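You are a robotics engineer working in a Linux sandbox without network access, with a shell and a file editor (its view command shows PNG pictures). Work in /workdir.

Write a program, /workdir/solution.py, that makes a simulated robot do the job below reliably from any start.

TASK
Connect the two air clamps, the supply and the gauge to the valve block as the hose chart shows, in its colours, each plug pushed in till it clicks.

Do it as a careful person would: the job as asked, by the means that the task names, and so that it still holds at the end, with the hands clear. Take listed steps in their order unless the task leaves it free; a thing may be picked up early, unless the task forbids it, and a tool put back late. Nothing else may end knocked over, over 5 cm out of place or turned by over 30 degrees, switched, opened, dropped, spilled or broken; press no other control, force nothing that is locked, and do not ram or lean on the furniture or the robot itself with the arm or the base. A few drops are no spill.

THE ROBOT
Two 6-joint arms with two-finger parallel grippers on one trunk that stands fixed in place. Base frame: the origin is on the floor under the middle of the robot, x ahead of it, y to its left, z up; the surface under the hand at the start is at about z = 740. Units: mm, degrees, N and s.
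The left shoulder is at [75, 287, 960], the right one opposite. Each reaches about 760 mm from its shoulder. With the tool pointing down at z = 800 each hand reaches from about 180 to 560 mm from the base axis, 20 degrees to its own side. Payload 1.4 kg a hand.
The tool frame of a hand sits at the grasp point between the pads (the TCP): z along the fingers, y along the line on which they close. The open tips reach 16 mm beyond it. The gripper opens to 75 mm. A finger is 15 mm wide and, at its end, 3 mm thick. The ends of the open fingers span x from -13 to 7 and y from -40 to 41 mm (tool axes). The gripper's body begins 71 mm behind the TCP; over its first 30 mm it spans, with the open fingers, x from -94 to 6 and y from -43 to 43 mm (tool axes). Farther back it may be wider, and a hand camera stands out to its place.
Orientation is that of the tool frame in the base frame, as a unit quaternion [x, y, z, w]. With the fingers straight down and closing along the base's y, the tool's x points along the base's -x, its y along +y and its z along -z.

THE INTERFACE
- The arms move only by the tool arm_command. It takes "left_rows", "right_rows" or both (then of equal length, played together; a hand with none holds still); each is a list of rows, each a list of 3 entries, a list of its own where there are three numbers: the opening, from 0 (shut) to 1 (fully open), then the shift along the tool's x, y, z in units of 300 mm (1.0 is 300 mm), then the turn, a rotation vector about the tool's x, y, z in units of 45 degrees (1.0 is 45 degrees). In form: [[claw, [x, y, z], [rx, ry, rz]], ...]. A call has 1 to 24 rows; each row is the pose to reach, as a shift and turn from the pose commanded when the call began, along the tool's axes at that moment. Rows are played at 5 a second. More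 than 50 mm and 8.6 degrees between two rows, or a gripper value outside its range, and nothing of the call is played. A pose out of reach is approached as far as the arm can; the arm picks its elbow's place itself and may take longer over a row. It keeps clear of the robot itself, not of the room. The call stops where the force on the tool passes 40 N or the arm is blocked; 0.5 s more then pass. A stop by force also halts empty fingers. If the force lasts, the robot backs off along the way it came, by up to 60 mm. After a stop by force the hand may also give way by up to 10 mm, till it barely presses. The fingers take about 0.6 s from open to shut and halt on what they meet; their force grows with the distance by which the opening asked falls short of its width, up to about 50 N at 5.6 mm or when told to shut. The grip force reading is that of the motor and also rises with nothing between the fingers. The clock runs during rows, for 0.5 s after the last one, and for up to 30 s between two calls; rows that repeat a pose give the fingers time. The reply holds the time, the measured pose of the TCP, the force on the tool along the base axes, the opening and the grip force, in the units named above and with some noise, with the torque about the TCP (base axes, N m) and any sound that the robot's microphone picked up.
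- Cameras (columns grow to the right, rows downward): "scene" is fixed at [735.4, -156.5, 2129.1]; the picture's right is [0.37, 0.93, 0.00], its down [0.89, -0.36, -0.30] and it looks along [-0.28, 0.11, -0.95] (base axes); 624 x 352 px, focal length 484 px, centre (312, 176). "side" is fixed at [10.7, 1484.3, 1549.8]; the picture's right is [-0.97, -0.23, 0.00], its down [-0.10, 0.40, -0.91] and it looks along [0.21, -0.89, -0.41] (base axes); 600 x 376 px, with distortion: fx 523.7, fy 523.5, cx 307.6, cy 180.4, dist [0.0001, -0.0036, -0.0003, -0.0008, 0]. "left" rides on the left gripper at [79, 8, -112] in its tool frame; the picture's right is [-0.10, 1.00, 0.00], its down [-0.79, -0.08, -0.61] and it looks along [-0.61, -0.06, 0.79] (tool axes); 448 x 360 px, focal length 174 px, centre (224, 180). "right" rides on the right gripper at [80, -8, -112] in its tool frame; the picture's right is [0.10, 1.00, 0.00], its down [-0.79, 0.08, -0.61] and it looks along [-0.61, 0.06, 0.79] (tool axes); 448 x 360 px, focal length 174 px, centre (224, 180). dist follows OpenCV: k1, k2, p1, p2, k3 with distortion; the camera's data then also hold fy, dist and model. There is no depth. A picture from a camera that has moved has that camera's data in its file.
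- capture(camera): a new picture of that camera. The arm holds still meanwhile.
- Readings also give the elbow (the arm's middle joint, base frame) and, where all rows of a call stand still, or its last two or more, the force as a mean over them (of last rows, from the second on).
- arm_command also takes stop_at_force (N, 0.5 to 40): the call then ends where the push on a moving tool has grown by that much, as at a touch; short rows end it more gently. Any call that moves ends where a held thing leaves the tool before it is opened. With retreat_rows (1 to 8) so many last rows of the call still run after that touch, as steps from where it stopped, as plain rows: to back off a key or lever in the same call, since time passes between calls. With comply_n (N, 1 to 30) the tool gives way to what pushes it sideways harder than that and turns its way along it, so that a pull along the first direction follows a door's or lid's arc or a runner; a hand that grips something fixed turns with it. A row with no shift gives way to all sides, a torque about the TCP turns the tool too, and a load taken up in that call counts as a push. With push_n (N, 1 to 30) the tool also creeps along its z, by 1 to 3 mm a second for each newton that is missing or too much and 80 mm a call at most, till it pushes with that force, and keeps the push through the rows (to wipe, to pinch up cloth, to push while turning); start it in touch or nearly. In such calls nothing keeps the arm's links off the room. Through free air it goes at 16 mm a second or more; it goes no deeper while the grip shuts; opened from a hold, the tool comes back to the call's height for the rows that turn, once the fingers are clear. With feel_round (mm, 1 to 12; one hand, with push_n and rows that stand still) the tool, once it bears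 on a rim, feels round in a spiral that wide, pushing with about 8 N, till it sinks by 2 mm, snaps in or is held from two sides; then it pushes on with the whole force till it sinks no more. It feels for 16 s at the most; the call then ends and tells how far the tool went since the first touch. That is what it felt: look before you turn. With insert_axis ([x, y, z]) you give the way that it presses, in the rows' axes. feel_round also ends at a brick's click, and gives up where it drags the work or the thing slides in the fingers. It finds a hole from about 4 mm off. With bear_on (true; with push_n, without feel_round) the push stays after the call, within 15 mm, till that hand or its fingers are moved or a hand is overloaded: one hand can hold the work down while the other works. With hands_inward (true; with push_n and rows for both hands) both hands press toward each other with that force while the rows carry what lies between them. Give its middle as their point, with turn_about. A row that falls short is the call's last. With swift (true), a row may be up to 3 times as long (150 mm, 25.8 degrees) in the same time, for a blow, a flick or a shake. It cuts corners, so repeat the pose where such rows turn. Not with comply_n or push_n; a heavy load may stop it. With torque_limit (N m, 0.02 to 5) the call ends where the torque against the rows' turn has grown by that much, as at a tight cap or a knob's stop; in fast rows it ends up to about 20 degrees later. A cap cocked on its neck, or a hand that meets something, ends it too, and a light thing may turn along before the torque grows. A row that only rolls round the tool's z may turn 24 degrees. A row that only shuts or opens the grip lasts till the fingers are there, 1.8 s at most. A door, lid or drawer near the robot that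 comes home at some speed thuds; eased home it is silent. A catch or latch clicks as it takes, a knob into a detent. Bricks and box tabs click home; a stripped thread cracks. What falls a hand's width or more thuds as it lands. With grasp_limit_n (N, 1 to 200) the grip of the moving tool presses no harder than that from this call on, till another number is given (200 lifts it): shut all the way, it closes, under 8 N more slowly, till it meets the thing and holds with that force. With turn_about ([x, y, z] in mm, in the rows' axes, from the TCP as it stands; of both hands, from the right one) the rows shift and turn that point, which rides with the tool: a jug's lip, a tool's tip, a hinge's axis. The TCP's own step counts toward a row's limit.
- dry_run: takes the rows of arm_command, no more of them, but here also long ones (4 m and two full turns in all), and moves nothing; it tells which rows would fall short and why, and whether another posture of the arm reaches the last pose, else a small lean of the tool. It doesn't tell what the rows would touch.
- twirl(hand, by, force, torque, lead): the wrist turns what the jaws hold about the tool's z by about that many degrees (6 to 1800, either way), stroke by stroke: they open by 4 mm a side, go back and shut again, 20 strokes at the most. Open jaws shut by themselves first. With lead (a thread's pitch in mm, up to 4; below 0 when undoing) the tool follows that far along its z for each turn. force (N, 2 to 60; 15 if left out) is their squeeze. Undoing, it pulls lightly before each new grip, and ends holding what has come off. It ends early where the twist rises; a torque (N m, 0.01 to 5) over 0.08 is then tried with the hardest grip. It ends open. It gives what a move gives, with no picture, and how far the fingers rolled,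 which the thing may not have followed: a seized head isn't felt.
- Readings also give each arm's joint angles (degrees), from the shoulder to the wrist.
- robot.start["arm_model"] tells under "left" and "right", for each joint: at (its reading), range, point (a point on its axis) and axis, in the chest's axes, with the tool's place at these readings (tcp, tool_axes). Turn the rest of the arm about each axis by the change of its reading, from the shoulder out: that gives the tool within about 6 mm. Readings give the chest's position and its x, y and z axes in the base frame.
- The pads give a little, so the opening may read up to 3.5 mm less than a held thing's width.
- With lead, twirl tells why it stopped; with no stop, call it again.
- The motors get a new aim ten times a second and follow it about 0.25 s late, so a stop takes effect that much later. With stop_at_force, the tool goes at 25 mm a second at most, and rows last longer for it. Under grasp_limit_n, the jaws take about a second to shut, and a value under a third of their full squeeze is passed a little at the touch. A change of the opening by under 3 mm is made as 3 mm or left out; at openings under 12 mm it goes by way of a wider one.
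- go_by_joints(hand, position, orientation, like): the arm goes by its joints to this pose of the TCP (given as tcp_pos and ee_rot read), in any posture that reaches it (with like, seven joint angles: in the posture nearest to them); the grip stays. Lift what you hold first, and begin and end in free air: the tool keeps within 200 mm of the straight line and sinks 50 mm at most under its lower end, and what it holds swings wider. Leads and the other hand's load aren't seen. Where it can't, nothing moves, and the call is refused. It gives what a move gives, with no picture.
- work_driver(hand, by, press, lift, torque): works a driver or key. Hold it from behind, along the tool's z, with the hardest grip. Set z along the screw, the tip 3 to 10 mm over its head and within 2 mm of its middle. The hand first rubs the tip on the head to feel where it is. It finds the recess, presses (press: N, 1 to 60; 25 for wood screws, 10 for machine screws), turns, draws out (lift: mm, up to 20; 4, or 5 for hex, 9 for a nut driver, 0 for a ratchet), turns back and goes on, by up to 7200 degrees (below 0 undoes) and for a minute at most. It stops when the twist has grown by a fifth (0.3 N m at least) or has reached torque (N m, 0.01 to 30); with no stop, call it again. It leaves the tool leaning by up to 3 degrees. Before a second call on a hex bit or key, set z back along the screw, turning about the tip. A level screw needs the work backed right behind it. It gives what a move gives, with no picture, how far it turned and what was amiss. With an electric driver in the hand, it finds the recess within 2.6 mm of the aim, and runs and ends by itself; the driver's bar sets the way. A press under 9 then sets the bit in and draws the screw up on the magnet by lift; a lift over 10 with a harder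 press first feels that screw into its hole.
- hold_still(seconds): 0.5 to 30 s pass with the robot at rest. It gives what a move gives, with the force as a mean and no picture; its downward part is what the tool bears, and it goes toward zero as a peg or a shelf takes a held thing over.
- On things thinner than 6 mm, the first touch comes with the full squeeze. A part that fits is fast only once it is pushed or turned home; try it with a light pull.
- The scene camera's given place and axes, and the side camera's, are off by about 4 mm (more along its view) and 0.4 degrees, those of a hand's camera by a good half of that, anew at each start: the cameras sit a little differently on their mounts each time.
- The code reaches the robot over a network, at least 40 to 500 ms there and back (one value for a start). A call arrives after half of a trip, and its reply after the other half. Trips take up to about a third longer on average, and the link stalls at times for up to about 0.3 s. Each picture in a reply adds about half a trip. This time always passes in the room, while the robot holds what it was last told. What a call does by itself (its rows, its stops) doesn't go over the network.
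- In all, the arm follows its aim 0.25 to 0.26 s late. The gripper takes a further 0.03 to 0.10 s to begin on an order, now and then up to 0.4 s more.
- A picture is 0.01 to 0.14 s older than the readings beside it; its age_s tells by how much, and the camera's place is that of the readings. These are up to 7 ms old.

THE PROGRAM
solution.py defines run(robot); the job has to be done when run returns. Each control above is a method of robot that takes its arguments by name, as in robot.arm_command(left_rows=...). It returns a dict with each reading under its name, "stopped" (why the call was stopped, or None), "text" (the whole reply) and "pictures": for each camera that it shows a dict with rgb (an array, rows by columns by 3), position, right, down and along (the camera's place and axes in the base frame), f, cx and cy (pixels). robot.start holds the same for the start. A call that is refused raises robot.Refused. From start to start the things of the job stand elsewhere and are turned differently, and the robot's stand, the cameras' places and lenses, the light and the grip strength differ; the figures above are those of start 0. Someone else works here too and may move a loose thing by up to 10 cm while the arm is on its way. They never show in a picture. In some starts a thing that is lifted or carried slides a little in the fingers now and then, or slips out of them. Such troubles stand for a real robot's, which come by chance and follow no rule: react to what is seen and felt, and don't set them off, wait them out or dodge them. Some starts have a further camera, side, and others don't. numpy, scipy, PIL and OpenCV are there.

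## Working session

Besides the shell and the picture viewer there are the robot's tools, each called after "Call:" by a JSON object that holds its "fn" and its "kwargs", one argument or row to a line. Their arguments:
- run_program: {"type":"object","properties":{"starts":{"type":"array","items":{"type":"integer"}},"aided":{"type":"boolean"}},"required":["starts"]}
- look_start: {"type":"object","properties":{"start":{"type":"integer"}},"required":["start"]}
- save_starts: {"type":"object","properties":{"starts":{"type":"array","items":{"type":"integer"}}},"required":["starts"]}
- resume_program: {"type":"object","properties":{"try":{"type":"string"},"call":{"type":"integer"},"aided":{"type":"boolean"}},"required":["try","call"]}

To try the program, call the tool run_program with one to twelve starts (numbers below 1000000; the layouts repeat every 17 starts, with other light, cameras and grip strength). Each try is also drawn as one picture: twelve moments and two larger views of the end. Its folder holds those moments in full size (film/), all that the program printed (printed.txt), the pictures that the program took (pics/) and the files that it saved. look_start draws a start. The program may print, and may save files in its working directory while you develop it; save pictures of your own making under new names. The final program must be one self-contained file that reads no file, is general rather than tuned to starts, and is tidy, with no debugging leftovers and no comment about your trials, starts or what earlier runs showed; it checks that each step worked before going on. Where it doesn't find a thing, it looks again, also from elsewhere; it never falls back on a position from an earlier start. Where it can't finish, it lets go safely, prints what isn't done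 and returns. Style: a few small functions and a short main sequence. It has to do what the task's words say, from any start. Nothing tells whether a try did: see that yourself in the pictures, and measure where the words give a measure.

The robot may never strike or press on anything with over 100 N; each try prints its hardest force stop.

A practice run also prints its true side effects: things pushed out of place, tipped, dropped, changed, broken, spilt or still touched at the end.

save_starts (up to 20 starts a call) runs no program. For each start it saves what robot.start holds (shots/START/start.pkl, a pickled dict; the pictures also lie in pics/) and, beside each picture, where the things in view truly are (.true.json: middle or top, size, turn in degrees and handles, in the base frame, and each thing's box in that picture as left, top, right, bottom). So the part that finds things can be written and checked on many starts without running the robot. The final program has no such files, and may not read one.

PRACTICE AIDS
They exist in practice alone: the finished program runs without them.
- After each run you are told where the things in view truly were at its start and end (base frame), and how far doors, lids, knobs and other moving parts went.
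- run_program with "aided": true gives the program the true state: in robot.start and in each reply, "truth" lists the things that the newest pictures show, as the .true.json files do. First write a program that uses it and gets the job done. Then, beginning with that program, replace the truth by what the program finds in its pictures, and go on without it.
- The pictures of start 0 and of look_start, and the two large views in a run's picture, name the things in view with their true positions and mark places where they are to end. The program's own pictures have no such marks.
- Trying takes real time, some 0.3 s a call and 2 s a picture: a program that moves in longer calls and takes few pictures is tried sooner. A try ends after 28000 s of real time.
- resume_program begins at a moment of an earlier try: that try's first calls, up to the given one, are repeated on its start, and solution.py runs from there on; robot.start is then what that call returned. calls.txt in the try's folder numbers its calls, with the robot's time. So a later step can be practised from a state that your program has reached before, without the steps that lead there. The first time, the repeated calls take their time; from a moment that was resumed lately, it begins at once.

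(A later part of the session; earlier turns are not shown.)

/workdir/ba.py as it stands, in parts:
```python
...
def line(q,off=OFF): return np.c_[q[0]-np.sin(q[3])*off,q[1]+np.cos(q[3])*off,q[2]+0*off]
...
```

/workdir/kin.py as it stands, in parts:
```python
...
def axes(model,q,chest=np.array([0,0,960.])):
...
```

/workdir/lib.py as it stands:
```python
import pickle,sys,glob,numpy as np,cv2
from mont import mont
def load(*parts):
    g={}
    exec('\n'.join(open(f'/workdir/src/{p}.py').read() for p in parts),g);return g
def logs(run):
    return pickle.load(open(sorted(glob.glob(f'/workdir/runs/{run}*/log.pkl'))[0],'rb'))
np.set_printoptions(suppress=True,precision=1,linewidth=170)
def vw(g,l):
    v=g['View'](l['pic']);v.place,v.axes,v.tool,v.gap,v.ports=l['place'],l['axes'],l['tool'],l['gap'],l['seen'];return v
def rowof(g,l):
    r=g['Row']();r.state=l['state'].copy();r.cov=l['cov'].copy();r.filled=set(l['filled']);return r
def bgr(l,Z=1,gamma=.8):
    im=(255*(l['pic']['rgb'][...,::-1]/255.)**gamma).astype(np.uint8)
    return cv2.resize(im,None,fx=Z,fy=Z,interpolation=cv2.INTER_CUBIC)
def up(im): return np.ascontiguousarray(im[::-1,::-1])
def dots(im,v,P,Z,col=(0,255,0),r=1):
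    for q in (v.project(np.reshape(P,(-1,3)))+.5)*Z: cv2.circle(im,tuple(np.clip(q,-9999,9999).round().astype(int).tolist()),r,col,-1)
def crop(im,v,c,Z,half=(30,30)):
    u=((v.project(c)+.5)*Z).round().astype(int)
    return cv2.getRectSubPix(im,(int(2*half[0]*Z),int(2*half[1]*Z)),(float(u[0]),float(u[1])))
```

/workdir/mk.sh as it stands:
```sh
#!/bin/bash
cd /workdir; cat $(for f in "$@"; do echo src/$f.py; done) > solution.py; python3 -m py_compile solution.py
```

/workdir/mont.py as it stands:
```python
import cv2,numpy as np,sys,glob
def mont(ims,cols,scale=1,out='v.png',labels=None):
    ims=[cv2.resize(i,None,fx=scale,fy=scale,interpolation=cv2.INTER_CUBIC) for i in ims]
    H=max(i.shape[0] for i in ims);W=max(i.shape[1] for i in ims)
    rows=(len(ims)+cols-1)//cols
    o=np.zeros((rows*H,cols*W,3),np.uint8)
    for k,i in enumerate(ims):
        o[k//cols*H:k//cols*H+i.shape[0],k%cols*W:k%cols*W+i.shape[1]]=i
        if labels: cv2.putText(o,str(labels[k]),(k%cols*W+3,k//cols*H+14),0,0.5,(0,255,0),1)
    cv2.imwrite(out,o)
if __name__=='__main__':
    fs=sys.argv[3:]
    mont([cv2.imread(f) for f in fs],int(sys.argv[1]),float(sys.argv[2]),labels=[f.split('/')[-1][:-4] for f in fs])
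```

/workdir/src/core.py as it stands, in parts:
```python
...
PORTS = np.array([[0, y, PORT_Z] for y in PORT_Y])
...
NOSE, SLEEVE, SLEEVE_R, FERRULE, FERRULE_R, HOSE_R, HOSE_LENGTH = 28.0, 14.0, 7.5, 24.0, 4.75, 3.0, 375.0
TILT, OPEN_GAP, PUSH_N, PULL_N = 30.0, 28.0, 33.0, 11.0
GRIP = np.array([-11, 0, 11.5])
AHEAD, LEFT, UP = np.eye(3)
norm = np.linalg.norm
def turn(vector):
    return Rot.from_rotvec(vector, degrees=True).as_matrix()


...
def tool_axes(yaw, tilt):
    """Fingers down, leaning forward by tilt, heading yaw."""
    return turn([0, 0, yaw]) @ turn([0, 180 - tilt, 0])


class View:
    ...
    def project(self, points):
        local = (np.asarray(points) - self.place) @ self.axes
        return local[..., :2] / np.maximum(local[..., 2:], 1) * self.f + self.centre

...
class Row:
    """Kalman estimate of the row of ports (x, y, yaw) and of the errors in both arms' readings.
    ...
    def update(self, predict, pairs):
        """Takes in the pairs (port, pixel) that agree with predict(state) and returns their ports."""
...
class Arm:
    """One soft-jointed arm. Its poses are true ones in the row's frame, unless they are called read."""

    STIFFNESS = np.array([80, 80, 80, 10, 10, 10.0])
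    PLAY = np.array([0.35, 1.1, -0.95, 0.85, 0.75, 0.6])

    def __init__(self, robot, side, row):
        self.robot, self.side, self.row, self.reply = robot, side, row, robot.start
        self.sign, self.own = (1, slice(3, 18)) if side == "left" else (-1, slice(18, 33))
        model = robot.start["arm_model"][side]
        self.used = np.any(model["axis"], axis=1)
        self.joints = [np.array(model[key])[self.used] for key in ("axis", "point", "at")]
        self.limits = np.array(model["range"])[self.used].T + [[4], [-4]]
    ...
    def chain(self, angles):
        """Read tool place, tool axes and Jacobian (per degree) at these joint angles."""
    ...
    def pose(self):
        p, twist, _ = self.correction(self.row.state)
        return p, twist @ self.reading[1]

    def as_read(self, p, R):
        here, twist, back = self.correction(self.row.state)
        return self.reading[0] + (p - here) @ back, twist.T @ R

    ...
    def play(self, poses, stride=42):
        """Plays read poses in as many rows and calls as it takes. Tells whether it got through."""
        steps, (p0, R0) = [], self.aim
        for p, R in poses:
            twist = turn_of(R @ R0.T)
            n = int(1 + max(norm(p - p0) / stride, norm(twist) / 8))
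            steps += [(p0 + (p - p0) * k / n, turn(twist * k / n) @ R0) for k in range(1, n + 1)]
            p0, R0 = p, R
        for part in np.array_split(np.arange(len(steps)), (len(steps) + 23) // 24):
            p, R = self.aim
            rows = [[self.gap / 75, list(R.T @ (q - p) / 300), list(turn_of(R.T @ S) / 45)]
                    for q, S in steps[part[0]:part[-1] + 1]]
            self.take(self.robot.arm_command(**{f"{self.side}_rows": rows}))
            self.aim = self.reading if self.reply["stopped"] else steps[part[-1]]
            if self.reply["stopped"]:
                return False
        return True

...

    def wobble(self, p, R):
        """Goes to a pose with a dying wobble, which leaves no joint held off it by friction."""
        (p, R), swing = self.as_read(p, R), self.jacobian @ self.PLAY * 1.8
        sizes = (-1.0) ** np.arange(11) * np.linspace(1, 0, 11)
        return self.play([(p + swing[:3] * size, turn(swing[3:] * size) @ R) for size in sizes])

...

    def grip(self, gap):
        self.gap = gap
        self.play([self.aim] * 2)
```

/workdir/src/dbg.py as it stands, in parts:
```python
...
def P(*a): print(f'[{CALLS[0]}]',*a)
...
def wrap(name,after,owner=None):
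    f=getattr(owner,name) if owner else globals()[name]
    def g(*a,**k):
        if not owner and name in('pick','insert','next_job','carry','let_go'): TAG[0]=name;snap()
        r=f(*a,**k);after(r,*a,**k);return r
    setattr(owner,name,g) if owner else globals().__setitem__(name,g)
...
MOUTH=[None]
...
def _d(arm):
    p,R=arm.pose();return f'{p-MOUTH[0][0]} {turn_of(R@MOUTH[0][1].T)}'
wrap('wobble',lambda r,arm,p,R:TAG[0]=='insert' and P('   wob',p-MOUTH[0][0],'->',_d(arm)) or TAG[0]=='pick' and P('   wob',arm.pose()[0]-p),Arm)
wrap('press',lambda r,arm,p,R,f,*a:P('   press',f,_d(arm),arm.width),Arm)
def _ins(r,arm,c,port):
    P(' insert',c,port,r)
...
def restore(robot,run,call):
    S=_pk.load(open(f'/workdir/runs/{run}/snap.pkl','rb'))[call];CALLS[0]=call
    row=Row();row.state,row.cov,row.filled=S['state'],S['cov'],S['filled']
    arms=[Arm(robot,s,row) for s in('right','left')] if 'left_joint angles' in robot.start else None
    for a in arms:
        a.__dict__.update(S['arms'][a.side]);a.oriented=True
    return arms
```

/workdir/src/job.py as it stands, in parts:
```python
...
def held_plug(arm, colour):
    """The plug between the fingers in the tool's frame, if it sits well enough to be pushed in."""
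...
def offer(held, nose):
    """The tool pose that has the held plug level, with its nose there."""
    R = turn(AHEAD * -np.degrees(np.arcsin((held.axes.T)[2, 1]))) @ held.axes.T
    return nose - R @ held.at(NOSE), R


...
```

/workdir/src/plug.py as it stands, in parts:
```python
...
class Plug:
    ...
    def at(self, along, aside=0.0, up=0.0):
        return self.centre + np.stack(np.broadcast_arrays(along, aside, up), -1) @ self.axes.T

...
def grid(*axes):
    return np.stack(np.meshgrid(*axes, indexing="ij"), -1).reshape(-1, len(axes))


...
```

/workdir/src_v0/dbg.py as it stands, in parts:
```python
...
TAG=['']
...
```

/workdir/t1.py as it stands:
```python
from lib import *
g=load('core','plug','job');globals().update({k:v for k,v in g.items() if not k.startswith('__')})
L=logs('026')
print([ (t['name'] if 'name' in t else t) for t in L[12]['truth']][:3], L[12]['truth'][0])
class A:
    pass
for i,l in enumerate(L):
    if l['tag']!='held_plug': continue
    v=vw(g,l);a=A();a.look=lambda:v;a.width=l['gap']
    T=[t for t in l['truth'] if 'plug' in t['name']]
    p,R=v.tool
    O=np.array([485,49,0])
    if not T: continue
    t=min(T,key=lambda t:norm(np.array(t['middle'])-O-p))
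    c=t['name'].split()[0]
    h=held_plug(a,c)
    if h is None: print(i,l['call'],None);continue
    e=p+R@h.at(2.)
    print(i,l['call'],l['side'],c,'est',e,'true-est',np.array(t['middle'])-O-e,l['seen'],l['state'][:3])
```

```bash
cd /workdir && sed -i "s/t\['middle'\]/t['centre']/g" t1.py && python3 t1.py; python3 -c "
from lib import *
L=logs('026');print([t for t in L[12]['truth'] if 'plug' in t['name']][:2],set(t['name'] for l in L for t in l['truth']))"
```

```text
['yellow clamp hose', 'yellow hose plug', 'yellow hose plug'] {'name': 'yellow clamp hose', 'centre': [247.0, 288.0, 744.0], 'corners': [[341.0, 251.0, 747.0], [330.0, 346.0, 747.0], [186.0, 314.0, 743.0], [198.0, 244.0, 743.0]], 'top_z': 747.0}
12 33 left red est [-54.8 190.6 778.7] true-est [-1.2  1.4  0.3] [0, 1, 3, 4, 5, 6, 7] [471.6  51.6   0.6]
13 43 left red est [-11.6 197.7 786.4] true-est [-1.4  1.3 -0.4] [0, 1, 3, 4, 5, 6] [471.9  51.2   0.4]
20 72 left red est [-45.   59.9 781. ] true-est [-4.   2.1  2. ] [1, 3, 6, 7, 8, 9] [469.9  53.    0.6]
21 82 left red est [-44.4  75.9 776.8] true-est [-3.6  1.1  1.2] [1, 5, 6, 7, 8] [470.1  52.7   0.6]
22 92 left red est [-45.6  73.8 777.3] true-est [-2.4  1.2  0.7] [1, 3, 4, 5, 6, 7, 8] [470.1  52.7   0.6]
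28 118 left yellow est [-44.7 350.3 786. ] true-est [-3.3  0.7  2. ] [0, 1, 3] [470.3  52.6   0.5]
29 128 left yellow est [-49.4 341.2 775.8] true-est [-0.6 -0.2  1.2] [0, 1, 3] [470.2  52.7   0.5]
30 136 left yellow est [-46.5 342.5 774.6] true-est [-2.5  0.5  1.4] [0, 1, 3] [470.1  52.8   0.5]
31 146 left yellow est [-47.7 342.5 776.5] true-est [-2.3  0.5  1.5] [0, 1, 3] [470.1  52.8   0.5]
38 178 left yellow est [-45.5 347.  781.9] true-est [-2.5  1.   2.1] [0, 1, 3] [470.   52.7   0.4]
39 188 left yellow est [-47.4 340.  777.7] true-est [-0.6  0.   1.3] [1, 3] [470.   52.8   0.4]
40 196 left yellow est [-45.4 341.9 776.6] true-est [-1.6  0.1  1.4] [0, 1, 3] [470.   52.8   0.4]
41 206 left yellow est [-46.6 342.9 775.8] true-est [-2.4  0.1  2.2] [0, 1, 3] [469.9  52.8   0.4]
48 237 left yellow est [-48.  346.1 782.8] true-est [-2.   0.9  1.2] [0, 1, 3] [469.8  52.7   0.4]
49 247 left yellow est [-44.4 341.3 778.9] true-est [-2.6 -0.3  2.1] [0, 1, 3] [469.7  52.8   0.4]
50 257 left yellow est [-51.8 341.2 780.1] true-est [ 0.8 -0.2  0.9] [0, 1, 3] [469.7  52.7   0.4]
51 265 left yellow est [-50.9 343.3 776.2] true-est [-0.1  0.7  0.8] [0, 1, 3] [469.7  52.8   0.4]
56 288 left blue est [-44.4 234.1 780.4] true-est [-2.6  0.9  1.6] [3, 5, 6] [469.7  52.9   0.4]
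75 357 right blue est [ -43.4 -200.9  775.8] true-est [-4.6 -0.1  1.2] [5, 6, 7, 8, 9, 10, 11] [471.2  56.7   0.9]
76 367 right blue est [ -50.  -202.6  776.2] true-est [ 0.   0.6 -0.2] [5, 6, 7, 8, 9, 11] [471.3  56.9   0.9]
77 377 right blue est [  -6.9 -196.6  783.9] true-est [-5.1  0.6  1.1] [6, 7, 8, 10, 11] [471.9  57.7   1. ]
82 401 right blue est [-44.6 -61.6 781.3] true-est [-1.4  0.6 -0.3] [3, 5, 8, 10] [472.3  58.5   1.1]
99 466 right red est [ -46.7 -239.3  781.9] true-est [-1.3  0.3  0.1] [5, 6, 8, 10, 11] [472.6  58.8   1.2]
114 521 right red est [-51.7 -19.8 786.3] true-est [-0.3 -0.2 -0.3] [3, 6, 8] [471.9  56.9   1.1]
115 531 right red est [-44.  -30.4 767.7] true-est [-4.  -0.6  1.3] [3, 8] [472.   57.    1.1]
116 541 right red est [-49.  -32.9 771.5] true-est [-1.  -0.1  0.5] [3, 5, 8] [472.1  57.1   1.1]
117 551 right red est [-41.5 -29.8 771.3] true-est [-2.5  0.8  0.7] [3, 5, 8] [472.1  57.1   1.1]
144 644 left yellow est [-53.9 136.9 759.1] true-est [-2.1  2.1  1.9] [5, 6, 8] [471.6  57.6   1.2]
145 652 None
150 670 left yellow est [-53.9 125.1 769.3] true-est [-5.1  0.9  2.7] [5, 6, 8] [471.7  57.3   1.1]
151 678 left yellow est [-51.9 125.1 765.7] true-est [-5.1  0.9  2.3] [5, 6, 8] [471.7  57.3   1.1]
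152 686 left yellow est [-52.3 124.3 765.9] true-est [-4.7  0.7  2.1] [5, 6, 8] [471.7  57.3   1.1]
153 694 left yellow est [-51.4 124.5 766.5] true-est [-4.6  1.5  1.5] [5, 6, 8] [471.7  57.3   1.1]
162 732 left yellow est [-46.5 108.6 780.8] true-est [-4.5  1.4  2.2] [3, 5, 6, 8] [472.   57.2   1.1]
163 741 left yellow est [-47.2 119.8 776.5] true-est [-2.8  1.2  1.5] [5, 6, 8] [472.1  57.1   1.1]
164 751 left yellow est [-45.  117.6 777.7] true-est [-3.   1.4  1.3] [5, 6, 8] [472.1  57.1   1.1]
165 761 left yellow est [-44.4 119.1 777.7] true-est [-2.6  0.9  1.3] [5, 6, 8] [472.1  57.1   1.1]
187 843 None
188 851 None
189 859 None
190 869 None
[{'name': 'yellow hose plug', 'centre': [354.0, 349.0, 747.0], 'size': [15.0, 15.0, 52.0], 'yaw': -83.0, 'tilt': 90, 'foot_top_z': [740.0, 755.0]}, {'name': 'yellow hose plug', 'centre': [365.0, 254.0, 747.0], 'size': [15.0, 15.0, 52.0], 'yaw': -83.0, 'tilt': 90, 'foot_top_z': [740.0, 755.0]}] {'red hose plug', 'white clamp hose', 'yellow clamp hose', 'blue hose plug', 'blue clamp hose', 'yellow hose plug', 'red clamp hose'}
```

```bash
cd /workdir && cat > t2.py <<'E'
from lib import *
g=load('core','plug','job')
L=logs('026');ids=list(map(int,sys.argv[3:]))
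mont([up(bgr(L[i],float(sys.argv[2]))) for i in ids],int(sys.argv[1]),labels=[f"{i} {L[i]['tag']} {L[i]['seen']}" for i in ids])
E
python3 t2.py 3 1.3 12 20 56 82 86 62 114 144 187
```

```text
(no output)
```

View /workdir/v.png

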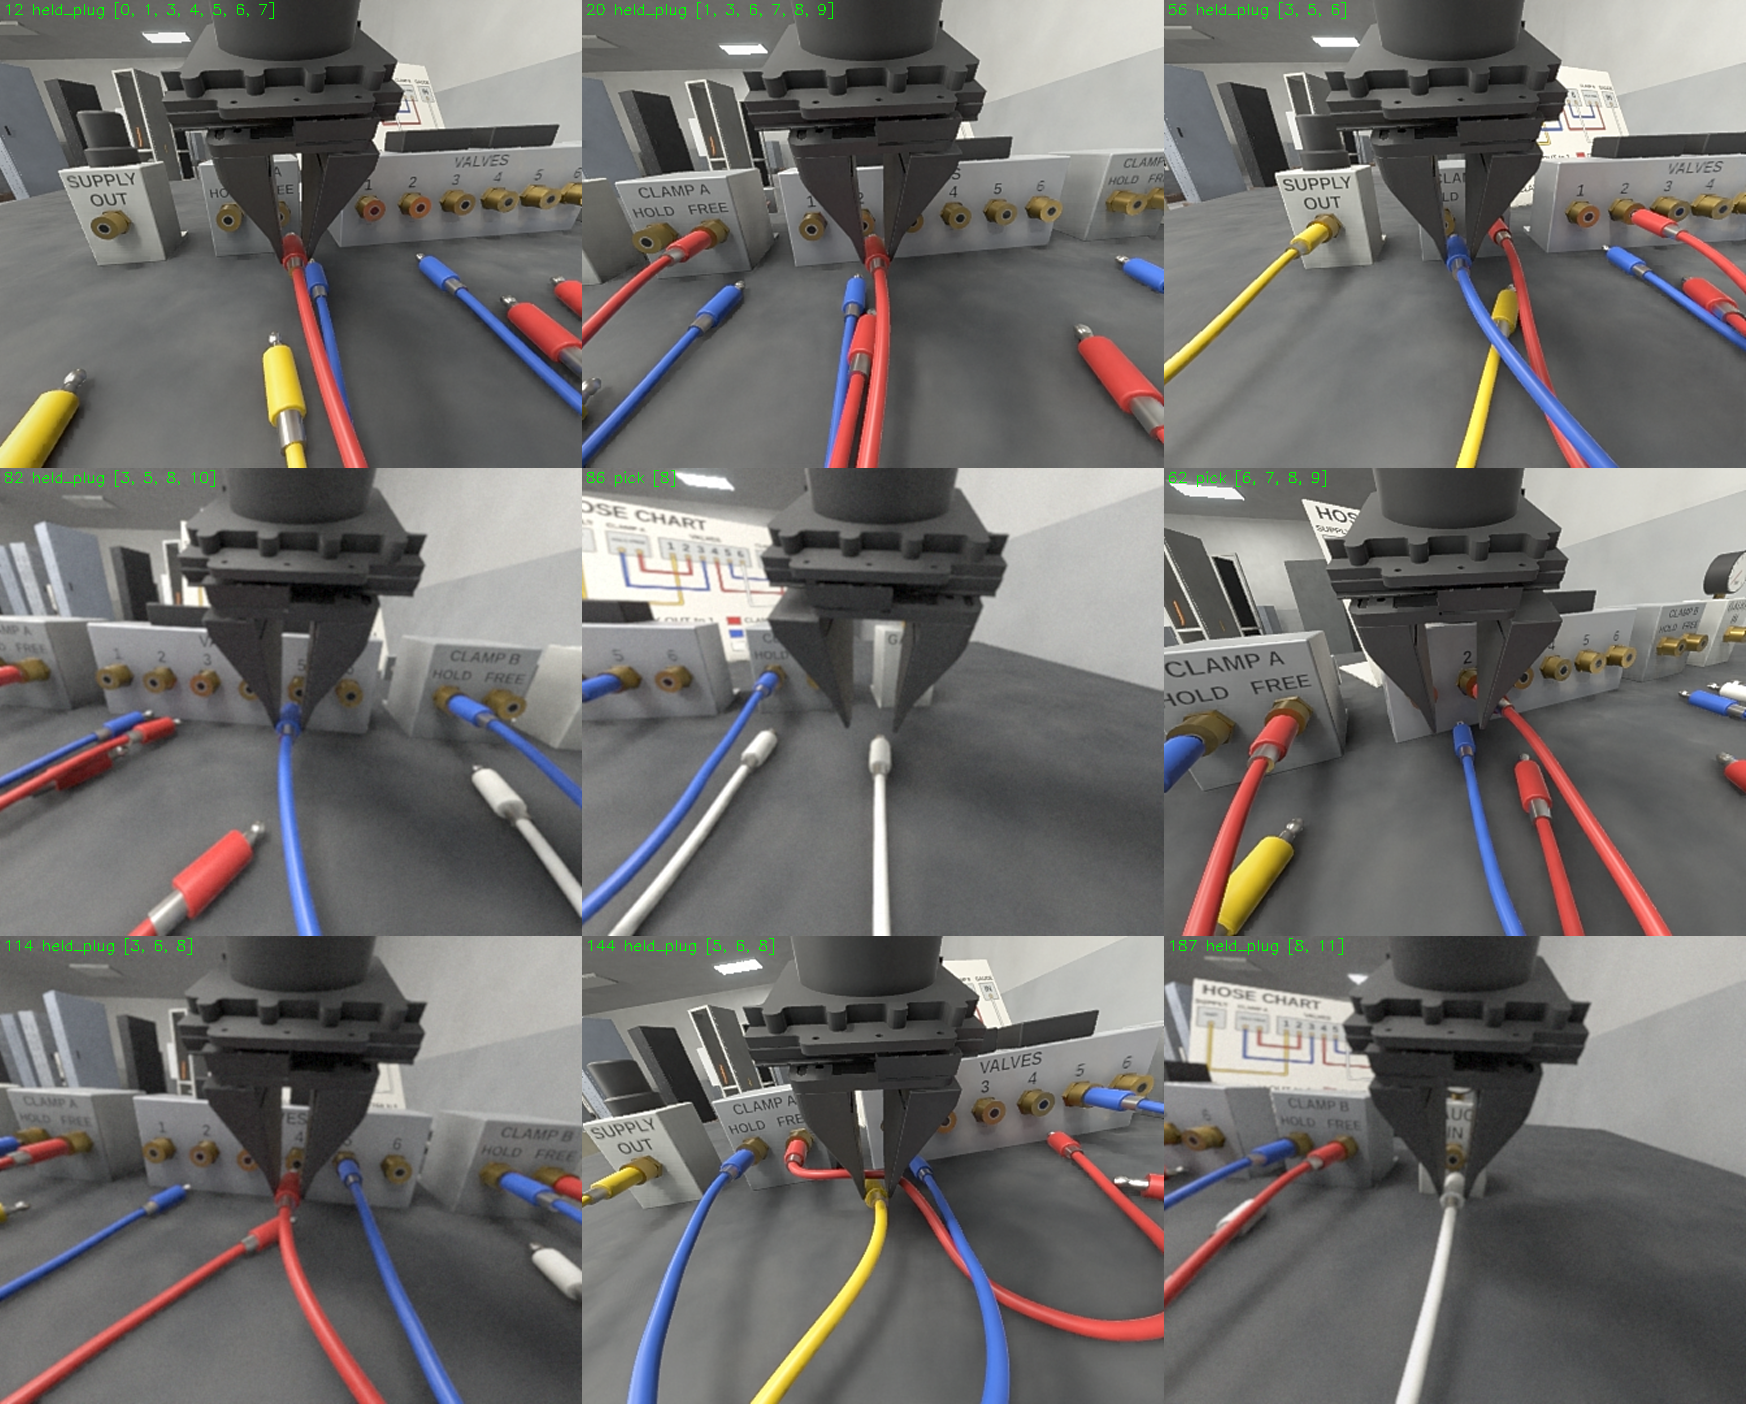

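```bash
cd /workdir && ls shots | tr '\n' ' '; ls shots/0 shots/0/pics; python3 - <<'E'
import json
d=json.load(open('/workdir/shots/2/pics/000_scene.true.json'))
for t in (d if isinstance(d,list) else d.values()):
    print(t)
E
```

```text
0 1 10 11 12 13 14 15 16 2 3 4 5 6 7 8 9 shots/0:
pics
start.pkl

shots/0/pics:
000_left.json
000_left.png
000_left.true.json
000_right.json
000_right.png
000_right.true.json
000_scene.json
000_scene.png
000_scene.true.json
000_side.json
000_side.png
000_side.true.json
0.0
[{'name': 'yellow clamp hose', 'centre': [321.0, 307.0, 746.0], 'corners': [[420.0, 321.0, 747.0], [366.0, 396.0, 747.0], [255.0, 299.0, 749.0], [300.0, 244.0, 744.0]], 'top_z': 749.0, 'box': [247, 255, 336, 305]}, {'name': 'yellow hose plug', 'centre': [386.0, 410.0, 747.0], 'size': [15.0, 15.0, 52.0], 'yaw': -55.0, 'tilt': 90, 'foot_top_z': [739.0, 755.0], 'box': [234, 301, 265, 315]}, {'name': 'yellow hose plug', 'centre': [439.0, 336.0, 747.0], 'size': [15.0, 15.0, 52.0], 'yaw': -52.0, 'tilt': 90, 'foot_top_z': [739.0, 756.0], 'box': [219, 271, 247, 284]}, {'name': 'blue clamp hose', 'centre': [260.0, 247.0, 744.0], 'corners': [[359.0, 260.0, 749.0], [224.0, 301.0, 743.0], [194.0, 236.0, 743.0], [327.0, 169.0, 747.0]], 'top_z': 749.0, 'box': [284, 234, 369, 280]}, {'name': 'blue hose plug', 'centre': [381.0, 251.0, 748.0], 'size': [15.0, 15.0, 52.0], 'yaw': -112.0, 'tilt': 88, 'foot_top_z': [739.0, 756.0], 'box': [263, 249, 286, 260]}, {'name': 'blue hose plug', 'centre': [349.0, 160.0, 747.0], 'size': [15.0, 15.0, 52.0], 'yaw': -112.0, 'tilt': 90, 'foot_top_z': [740.0, 755.0], 'box': [287, 227, 308, 237]}, {'name': 'red clamp hose', 'centre': [257.0, -43.0, 746.0], 'corners': [[353.0, -70.0, 749.0], [336.0, 13.0, 747.0], [189.0, -27.0, 744.0], [206.0, -84.0,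 748.0]], 'top_z': 749.0, 'box': [311, 185, 373, 206]}, {'name': 'red hose plug', 'centre': [360.0, 15.0, 747.0], 'size': [15.0, 15.0, 52.0], 'yaw': -83.0, 'tilt': 90, 'foot_top_z': [739.0, 756.0], 'box': [292, 199, 313, 205]}, {'name': 'red hose plug', 'centre': [376.0, -66.0, 748.0], 'size': [15.0, 15.0, 52.0], 'yaw': -80.0, 'tilt': 88, 'foot_top_z': [739.0, 757.0], 'box': [292, 185, 311, 191]}, {'name': 'red clamp hose', 'centre': [337.0, -81.0, 744.0], 'corners': [[427.0, -126.0, 747.0], [425.0, -30.0, 747.0], [278.0, -49.0, 743.0], [280.0, -114.0, 743.0]], 'top_z': 747.0, 'box': [282, 177, 343, 198]}, {'name': 'red hose plug', 'centre': [449.0, -30.0, 747.0], 'size': [15.0, 15.0, 52.0], 'yaw': -89.0, 'tilt': 90, 'foot_top_z': [740.0, 755.0], 'box': [263, 189, 283, 195]}, {'name': 'red hose plug', 'centre': [451.0, -126.0, 747.0], 'size': [15.0, 15.0, 52.0], 'yaw': -89.0, 'tilt': 90, 'foot_top_z': [740.0, 755.0], 'box': [271, 175, 289, 181]}, {'name': 'blue clamp hose', 'centre': [275.0, -258.0, 744.0], 'corners': [[376.0, -254.0, 747.0], [327.0, -171.0, 747.0], [209.0, -259.0, 743.0], [241.0, -316.0, 743.0]], 'top_z': 747.0, 'box': [312, 158, 365, 175]}, {'name': 'blue hose plug', 'centre': [348.0, -159.0, 747.0], 'size': [15.0, 15.0, 52.0], 'yaw': -60.0, 'tilt': 90, 'foot_top_z': [740.0, 755.0], 'box': [308, 172, 325, 179]}, {'name': 'blue hose plug', 'centre': [397.0, -242.0, 747.0], 'size': [15.0, 15.0, 52.0], 'yaw': -60.0, 'tilt': 90, 'foot_top_z': [740.0, 755.0], 'box': [296, 161, 312, 167]}, {'name': 'white clamp hose', 'centre': [317.0, -392.0, 744.0], 'corners': [[415.0, -417.0, 747.0], [392.0, -324.0, 747.0], [255.0, -374.0, 743.0], [269.0, -437.0, 743.0]], 'top_z': 747.0, 'box': [308, 145, 355, 157]}]
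```

```bash
cd /workdir && cat > t3.py <<'E'
from lib import *
import json
g=load('core','plug','job')
ims=[]
for s in range(17):
    S=pickle.load(open(f'shots/{s}/start.pkl','rb'));v=g['View'](S['pictures']['scene'])
    ys,xs=np.meshgrid(np.arange(620,-620,-2.),np.arange(620,120,-2.))
    px=v.project(np.stack([xs,ys,0*xs+747],-1)).astype(np.float32)
    im=cv2.remap(np.ascontiguousarray(S['pictures']['scene']['rgb'][...,::-1]),px[...,0],px[...,1],cv2.INTER_CUBIC)
    im=(im*.45).astype(np.uint8)
    T=json.load(open(f'shots/{s}/pics/000_scene.true.json'))['things']
    f=lambda p:(int((620-p[1])/2),int((620-p[0])/2))
    for t in T:
        c={'red':(0,0,255),'blue':(255,120,0),'yellow':(0,255,255),'white':(255,255,255)}[t['name'].split()[0]]
        if 'plug' in t['name']:
            a=np.radians(t['yaw']+90);d=np.array([np.cos(a),np.sin(a),0])*24
            cv2.line(im,f(t['centre']-d),f(t['centre']+d),c,5)
        else: cv2.polylines(im,[np.array([f(p) for p in t['corners']])],True,c,1)
    ims.append(im)
mont(ims,3,labels=list(range(17)))
E
python3 - <<'E'
import json
print(json.load(open('/workdir/shots/2/pics/000_scene.true.json')).keys())
E
python3 t3.py
```

```text
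dict_keys(['time_s', 'things'])
```

View /workdir/v.png

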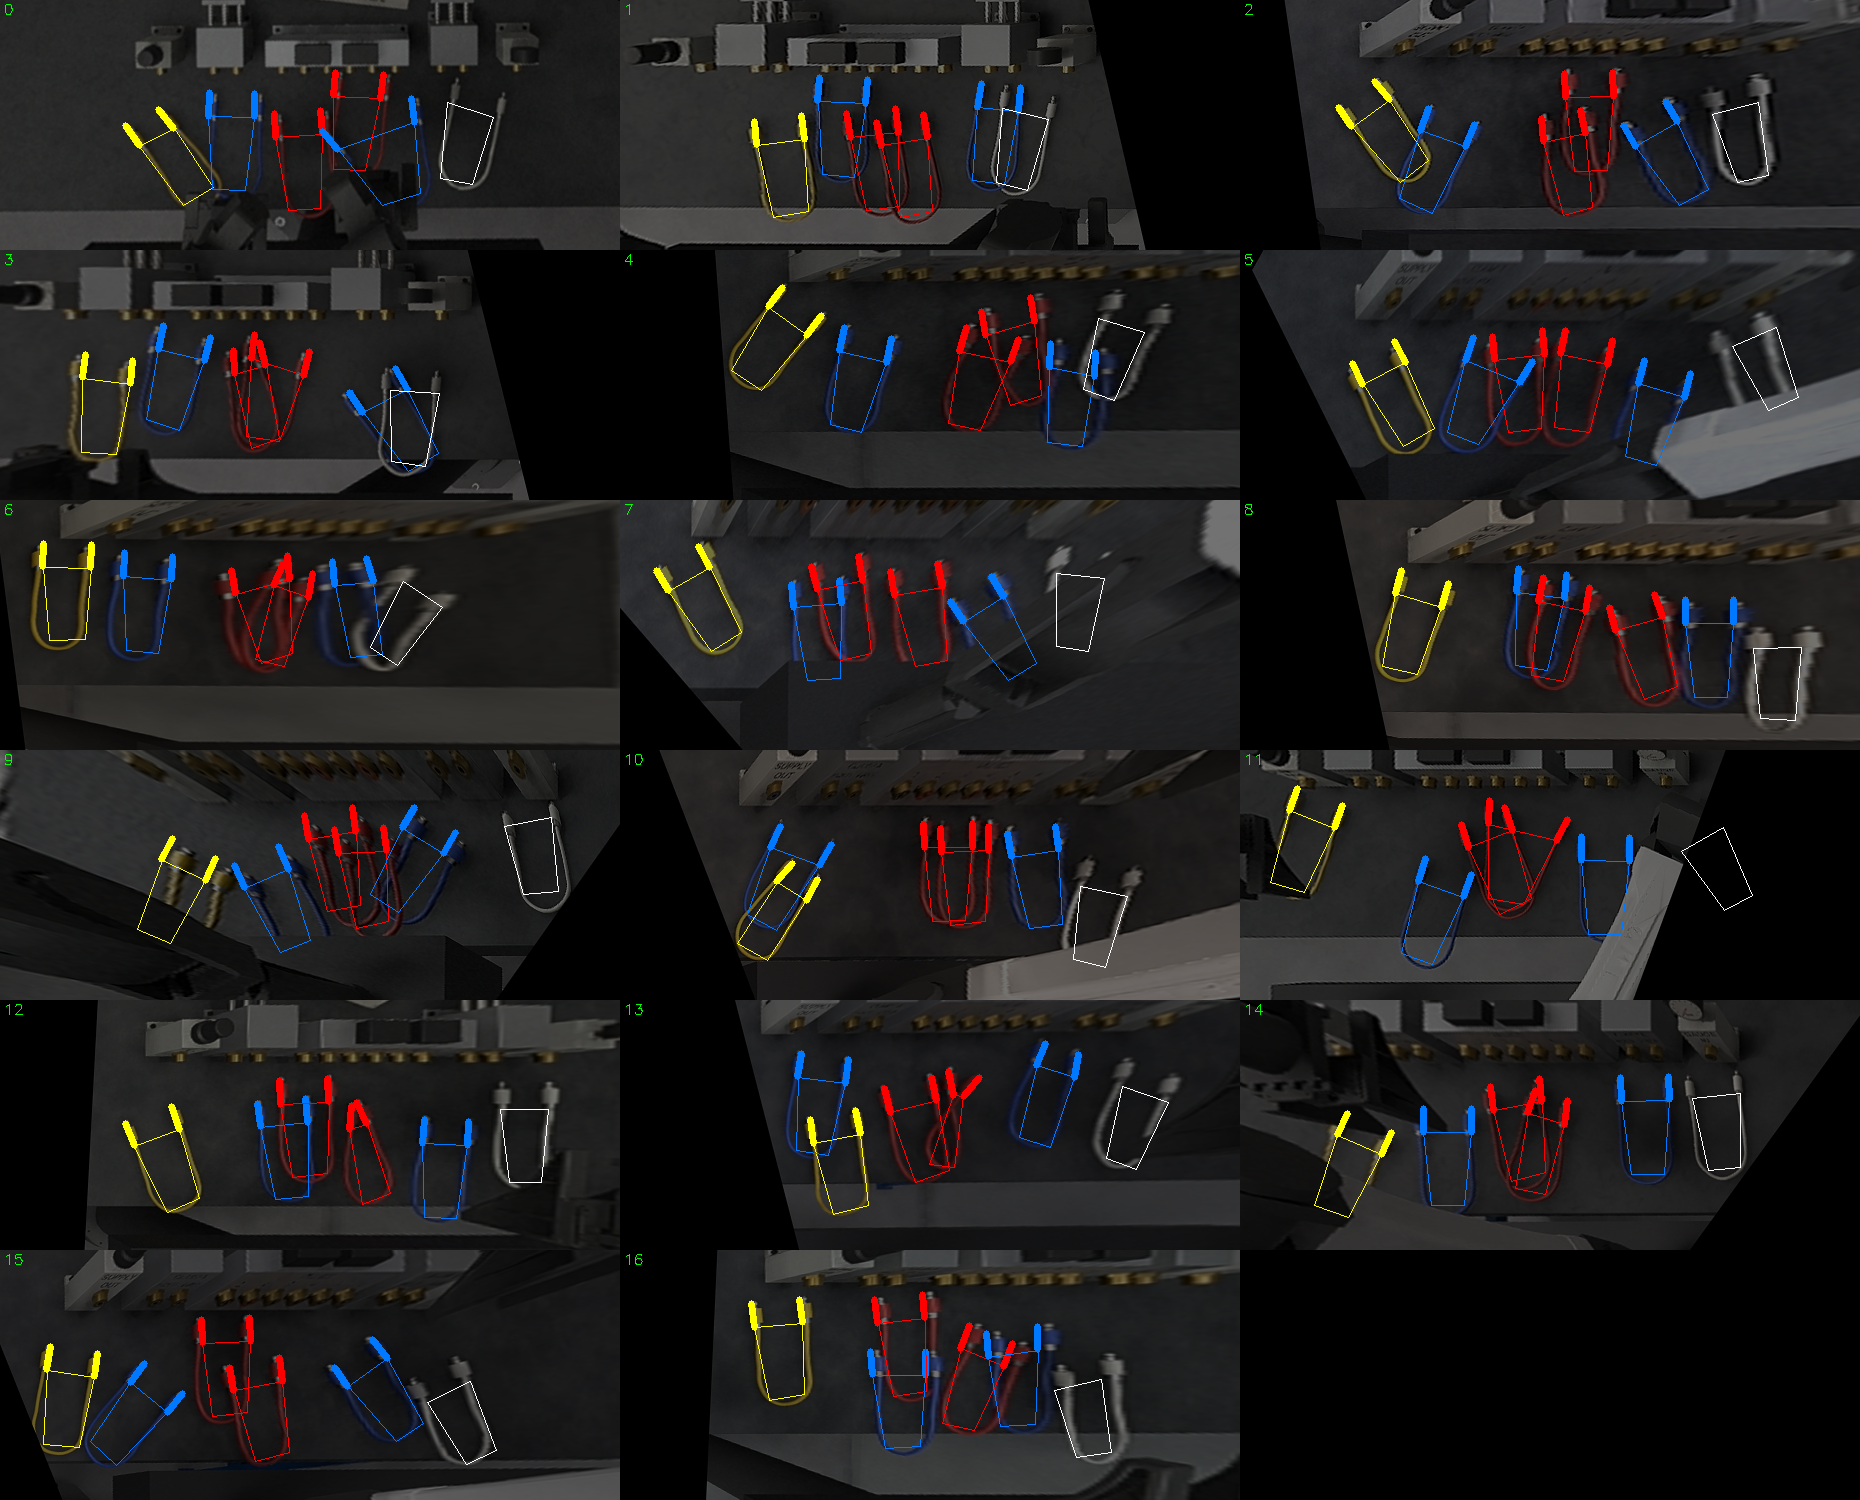

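```bash
cd /workdir && cat > t4.py <<'E'
from lib import *
g=load('core','plug','job');globals().update({k:v for k,v in g.items() if not k.startswith('__')})
L=logs('026')
class Rb: start=pickle.load(open('shots/1/start.pkl','rb'))
for i in (12,28,56,75,114):
    l=L[i];a=Arm(Rb,l['side'],Row());p,R,J=a.chain(l['angles'])
    r=np.array([39,0,-11.5]);Jn=J[:3]+np.cross(np.radians(J[3:].T),r).T
    print(i,l['angles'],p,'\n',Jn*abs(Arm.PLAY),'now',Jn@Arm.PLAY, J[3:]@Arm.PLAY)
    C=np.degrees(Jn/Arm.STIFFNESS)@np.degrees(Jn.T)/1000
    print('  compliance mm/N',C.ravel(),'bend at 30N',np.degrees(np.degrees(Jn[0])*30/1000/Arm.STIFFNESS))
E
python3 t4.py
```

```text
12 [ 10.9  17.3 134.1  -4.8  95.2   9.9] [419.5 238.4 801.1] 
 [[-0.4 -3.2 -6.9 -3.4  0.4 -0. ]
 [-2.4  0.6  1.3  0.7  2.6 -0.2]
 [ 0.  -7.4 -5.  -2.   0.2  0. ]] now [ 0.2 -0.1 -4.1] [0.5 0.9 0.6]
  compliance mm/N [ 8.  -0.6  5.5 -0.6  6.1 -0.8  5.5 -0.8  4.8] bend at 30N [ -1.3  -3.6  -8.9 -39.8   5.   -0. ]
28 [-17.6  18.4 131.3  -4.4  82.2 -14.1] [426.3 403.5 807.4] 
 [[ 0.6 -3.  -6.6 -3.3 -0.6  0. ]
 [-2.5 -1.  -2.1 -1.   2.5 -0.2]
 [ 0.  -7.6 -5.2 -2.1 -0.3  0. ]] now [ 0.3 -0.1 -4.7] [-0.1  1.1  0.6]
  compliance mm/N [7.6 0.9 5.5 0.9 6.5 1.3 5.5 1.3 5.2] bend at 30N [  2.2  -3.4  -8.5 -38.2  -8.    0.3]
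56 [  2.5  16.7 134.3  -5.4  90.9   3.1] [426.4 284.1 804.5] 
 [[-0.1 -3.2 -7.  -3.5  0.1  0. ]
 [-2.5  0.1  0.3  0.2  2.6 -0.2]
 [ 0.  -7.4 -5.1 -2.1  0.   0. ]] now [ 0.3 -0.1 -4.3] [0.3 1.  0.6]
  compliance mm/N [ 8.  -0.1  5.7 -0.1  6.  -0.2  5.7 -0.2  5. ] bend at 30N [ -0.3  -3.6  -9.  -40.3   1.3   0.1]
75 [ 25.1  25.9 122.5   3.5 102.3  24.4] [ 423.2 -149.6  789.2] 
 [[-0.9 -3.2 -6.3 -3.3  0.9  0. ]
 [ 2.5 -1.5 -3.  -1.5 -2.4  0.2]
 [ 0.  -7.8 -4.9 -1.7  0.4  0. ]] now [-0.1  0.2 -4.3] [-0.7  0.6 -0.5]
  compliance mm/N [7.7 1.3 4.9 1.3 6.9 1.7 4.9 1.7 4.5] bend at 30N [ -3.2  -3.5  -8.2 -37.7  11.6   0.3]
114 [ 46.1  43.2  88.5  24.4 110.9  43.7] [423.4  32.8 801.6] 
 [[-2.  -2.3 -4.2 -2.5  1.6  0. ]
 [ 2.5 -2.3 -4.3 -2.6 -1.9  0.2]
 [ 0.  -9.6 -5.3 -1.4  0.7  0. ]] now [-1.1  0.1 -5. ] [-0.9  0.2 -0.5]
  compliance mm/N [6.6 0.6 4.  0.6 8.4 2.7 4.  2.7 5.6] bend at 30N [ -7.2  -2.5  -5.4 -29.1  20.4   0.1]
```

```bash
cd /workdir && python3 - <<'E'
s=open('src/core.py').read()
a=s.index('    def wobble(');b=s.index('    def grip(')
s=s[:a]+'''    def strain(self, places, R, sizes, forces=0.0):
        """Plays one row for each place, with the joints bent on top: by size times their friction,
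        and as far as it takes for the held plug to push along the row's x with that force."""
        (tcp, axes, J), ahead = self.chain(self.angles), turn(self.row.state[2] * UP)[:, 0]
        swings = self.PLAY * grid([1], *[[1, -1]] * 5)
        swing = swings[norm(np.cross(swings @ J[:3].T, ahead), axis=1).argmin()]
        torques = (np.degrees(J[:3].T @ ahead) + J[3:].T @ np.cross(-GRIP, ahead)) / 1000
        poses = []
        for place, size, force in zip(places, sizes, forces + 0 * sizes):
            p, S = self.as_read(place, R)
            q, T, _ = self.chain(self.angles + size * swing + force * np.degrees(torques / self.STIFFNESS))
            poses.append((p + q - tcp, T @ axes.T @ S))
        return self.play(poses, 48)

    def wobble(self, p, R):
        """Goes to a pose with a dying wobble, which leaves no joint held off it by friction."""
        sizes = np.r_[np.repeat(np.linspace(1.6, 0.7, 9) * (-1) ** np.arange(9), 2), 0]
        return self.strain([p] * len(sizes), R, sizes)

    def settle(self, p, R, tolerance, tries=3):
        """Wobbles home, aiming off by what the tool fell short. Returns the place that it aimed at."""
        aim = p
        for _ in range(tries):
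            self.wobble(aim, R)
            miss = self.pose()[0] - p
            aim = aim - np.clip(miss, -8, 8)
            if norm(miss * [0.3, 1, 1]) < tolerance:
                break
        return aim

'''+s[b:]
s=s.replace("PLAY = np.array([0.35, 1.1, -0.95, 0.85, 0.75, 0.6])","PLAY = np.array([0.3, 1.17, 0.9, 0.85, 0.75, 0.6])")
s=s.replace("norm(twist) / 8))","norm(twist) / 8.4))")
open('src/core.py','w').write(s)
s=open('src/dbg.py').read()
s=s.replace("wrap('press',lambda r,arm,p,R,f,*a:P('   press',f,_d(arm),arm.width),Arm)\n","")
s=s.replace("wrap('wobble',lambda r,arm,p,R:TAG[0]=='insert' and P('   wob',p-MOUTH[0][0],'->',_d(arm)) or TAG[0]=='pick' and P('   wob',arm.pose()[0]-p),Arm)",
"wrap('strain',lambda r,arm,p,R,s,f=0:TAG[0]=='insert' and P('   str',np.max(f),p[-1]-MOUTH[0][0],'->',_d(arm)) or TAG[0]=='pick' and P('   wob',arm.pose()[0]-p[-1]),Arm)")
open('src/dbg.py','w').write(s)
E
cat > src/e6.py <<'E'

def tru(arm,port,O=np.array([485,49.5,0])):
    r=arm.robot.capture(camera=arm.side)
    c=min((np.array(t['centre'])-O-PORTS[port]+[26,0,0] for t in r['truth'] if 'plug' in t['name']),key=norm)
    t=min((t for t in r['truth'] if 'plug' in t['name']),key=lambda t:norm(np.array(t['centre'])-O-PORTS[port]+[26,0,0]))
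    return c,t['yaw']+90,t['tilt']
def main(robot):
    arm=restore(robot,'026_start1',32)[1];port=2;TAG[0]='x'
    level=tool_axes(0,TILT);hover=PORTS[port]+GRIP+[-NOSE-22,3*arm.sign,-6]
    aim=arm.settle(hover,level,1.5);arm.aim=arm.reading
    held=held_plug(arm,'red');TAG[0]='insert'
    mouth,R=offer(held,PORTS[port]);ray=np.array([1,0,-.42])
    for off in [(0,0),(1.5,0),(-1.5,0),(0,1.5),(0,-1.5),(2.5,0),(-2.5,0),(0,2.5),(0,-2.5)]:
        P('OFF',off);m=mouth+np.r_[0,off]
        aim=arm.settle(m-6*ray,R,0.8)+6*ray
        P('     true',*tru(arm,port))
        adv=np.linspace(-5,11,24)
        arm.strain([aim+[a,0,-.42*min(a,2)] for a in adv],R,1.25*np.tile([1,1,-1,-1],6)*np.r_[np.ones(23),0],np.clip((adv-5)*.5,0,3))
        P('     true',*tru(arm,port))
        arm.strain([aim+[a,0,0] for a in np.linspace(6,-12,8)],R,1.25*np.tile([1,1,-1,-1],2))
E
./mk.sh core plug job dbg e6
```

```text
(no output)
```

Call:
{"fn": "resume_program", "kwargs": {
  "try": "026_start1",
  "call": 32,
  "aided": true
}}

```text
start 1: the program ran to its end; ended at 229 s after 59 calls; force stops 0; side effects: wj hose red a is still touched; picture: runs/028_start1/film.png
truly, at the start (base frame, mm): yellow clamp hose middle [247.0, 288.0, 744.0]; yellow hose plug middle [354.0, 349.0, 747.0], turned -83.0 degrees; yellow hose plug middle [365.0, 254.0, 747.0], turned -83.0 degrees; blue clamp hose middle [327.0, 181.0, 744.0]; blue hose plug middle [442.0, 223.0, 747.0], turned -93.0 degrees; blue hose plug middle [437.0, 127.0, 747.0], turned -93.0 degrees; red clamp hose middle [262.0, 101.0, 746.0]; red hose plug middle [369.0, 163.0, 748.0], turned -81.0 degrees; red hose plug middle [379.0, 66.0, 747.0], turned -84.0 degrees; red clamp hose middle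 [249.0, 36.0, 746.0]; red hose plug middle [352.0, 102.0, 747.0], turned -79.0 degrees; red hose plug middle [368.0, 9.0, 747.0], turned -81.0 degrees; blue clamp hose middle [313.0, -124.0, 746.0]; blue hose plug middle [429.0, -99.0, 747.0], turned -102.0 degrees; blue hose plug middle [421.0, -179.0, 747.0], turned -95.0 degrees; white clamp hose middle [305.0, -174.0, 744.0]
truly, at the end (base frame, mm): yellow clamp hose middle [247.0, 288.0, 744.0]; yellow hose plug middle [354.0, 349.0, 747.0], turned -83.0 degrees; yellow hose plug middle [365.0, 254.0, 747.0], turned -83.0 degrees; blue clamp hose middle [336.0, 187.0, 744.0]; blue hose plug middle [452.0, 223.0, 748.0], turned -98.0 degrees; blue hose plug middle [444.0, 125.0, 748.0], turned -96.0 degrees; red clamp hose middle [316.0, 187.0, 756.0]; red hose plug middle [443.0, 250.0, 784.0], turned -89.0 degrees; red hose plug middle [393.0, 62.0, 748.0], turned -126.0 degrees; red clamp hose middle [263.0, 87.0, 746.0]; red hose plug middle [381.0, 113.0, 748.0], turned -106.0 degrees; red hose plug middle [364.0, 9.0, 748.0], turned -104.0 degrees; blue clamp hose middle [313.0, -124.0, 746.0]; blue hose plug middle [429.0, -99.0, 747.0], turned -102.0 degrees; blue hose plug middle [421.0, -179.0, 747.0], turned -95.0 degrees; white clamp hose middle [305.0, -174.0, 744.0]
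.1] [ 0.0  0.5  0.3]
[52] OFF (0, 1.5)
[53]    str 0 [-6.0  0.0  4.0] -> [-6.4  1.2  4.0] [-0.0 -0.1  0.2]
[54]    str 0 [-5.6 -1.2  4.1] -> [-5.1  0.8  4.4] [ 0.0 -0.1  0.1]
[55]    str 0 [-6.5 -2.0  3.7] -> [-6.2  0.2  4.2] [ 0.3 -0.1  0.1]
[56]      true [-8.0  2.5  4.7] 1.0 90
[57]    str 3.0 [10.7 -2.3  0.2] -> [ 7.0  0.1 -0.4] [ 0.1  0.1  0.3]
[58]      true [ 4.0  0.5 -0.3] 1.0 90
[59]    str 0 [-12.3  -2.3   1.0] -> [-15.4   1.3   2.0] [-0.1  0.6  0.3]
[59] OFF (0, -1.5)
[60]    str 0 [-6.0  0.0  1.0] -> [-6.0  1.2  1.3] [-0.0  0.0  0.2]
[61]    str 0 [-6.0 -1.2  0.7] -> [-6.8  0.3  0.7] [ 0.2  0.0  0.1]
[62]      true [-9.0  2.5  1.7] 1.0 90
[63]    str 3.0 [11.8 -1.5 -2.3] -> [ 7.5  0.2 -1.1] [ 0.1  0.3  0.2]
[64]      true [ 5.0  0.5 -0.3] 1.0 90
[65]    str 0 [-11.2  -1.5  -1.5] -> [-15.8   1.6  -0.5] [-0.1  1.0  0.3]
[65] OFF (2.5, 0)
[66]    str 0 [-6.0  2.5  2.5] -> [-8.0  3.5  1.5] [ 0.1  0.4  0.1]
[67]    str 0 [-4.0  1.5  3.5] -> [-5.1  2.7  2.8] [ 0.1  0.2  0.1]
[68]      true [-7.0  4.5  3.7] 1.0 90
[69]    str 3.0 [12.1  1.3 -0.1] -> [ 4.1  2.8 -1.9] [ 0.1  1.0  0.2]
[70]      true [ 1.0  2.5 -1.3] 0.0 89
[71]    str 0 [-10.9   1.3   0.7] -> [-13.1   4.1   1.9] [-0.1  0.5  0.3]
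[71] OFF (-2.5, 0)
[72]    str 0 [-6.0 -2.5  2.5] -> [-7.7 -0.5  1.9] [ 0.1  0.4  0.3]
[73]    str 0 [-4.3 -4.5  3.1] -> [-4.8 -2.0  2.8] [ 0.1  0.1  0.3]
[74]      true [-6.0  0.5  3.7] 1.0 90
[75]    str 3.0 [11.5 -5.0 -0.5] -> [ 7.1 -0.7 -0.8] [ 0.5  0.3  0.5]
[76]      true [ 4.0  0.5 -0.3] 1.0 90
[77]    str 0 [-11.5  -5.0   0.3] -> [-13.8  -0.7   1.5] [ 0.1  0.5  0.5]
[77] OFF (0, 2.5)
[78]    str 0 [-6.0  0.0  5.0] -> [-7.0  0.9  4.0] [ 0.1  0.2 -0.0]
[79]    str 0 [-5.0 -0.9  6.0] -> [-5.3  0.7  5.6] [ 0.1  0.1  0.2]
[80]    str 0 [-5.7 -1.5  5.5] -> [-5.5 -0.2  5.6] [ 0.1  0.0  0.2]
[81]      true [-7.0  2.5  6.7] 1.0 90
[82]    str 3.0 [10.8 -1.3  1.6] -> [ 5.9  0.1  0.1] [ 0.2  0.5  0.1]
[83]      true [ 3.0  0.5  0.7] 0.0 90
[84]    str 0 [-12.2  -1.3   2.4] -> [-15.3   2.1   3.3] [-0.0  0.7  0.2]
[84] OFF (0, -2.5)
[85]    str 0 [-6.0  0.0  0.0] -> [-5.4  1.1  1.6] [ 0.0  0.0  0.1]
[86]    str 0 [-6.6 -1.1 -1.5] -> [-5.8  0.5 -1.0] [ 0.0 -0.1  0.1]
[87]    str 0 [-6.7 -1.6 -0.5] -> [-7.5  0.6 -0.1] [ 0.2  0.0  0.1]
[88]      true [-9.0  2.5  0.7] 1.0 90
[89]    str 3.0 [11.7 -2.2 -3.7] -> [ 7.3  0.1 -1.4] [ 0.2  0.1  0.3]
[90]      true [ 4.0  0.5 -0.3] 1.0 90
[91]    str 0 [-11.3  -2.2  -2.9] -> [-13.6   1.2  -1.7] [-0.1  0.5  0.3]
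FILLED [] cpu 1
```

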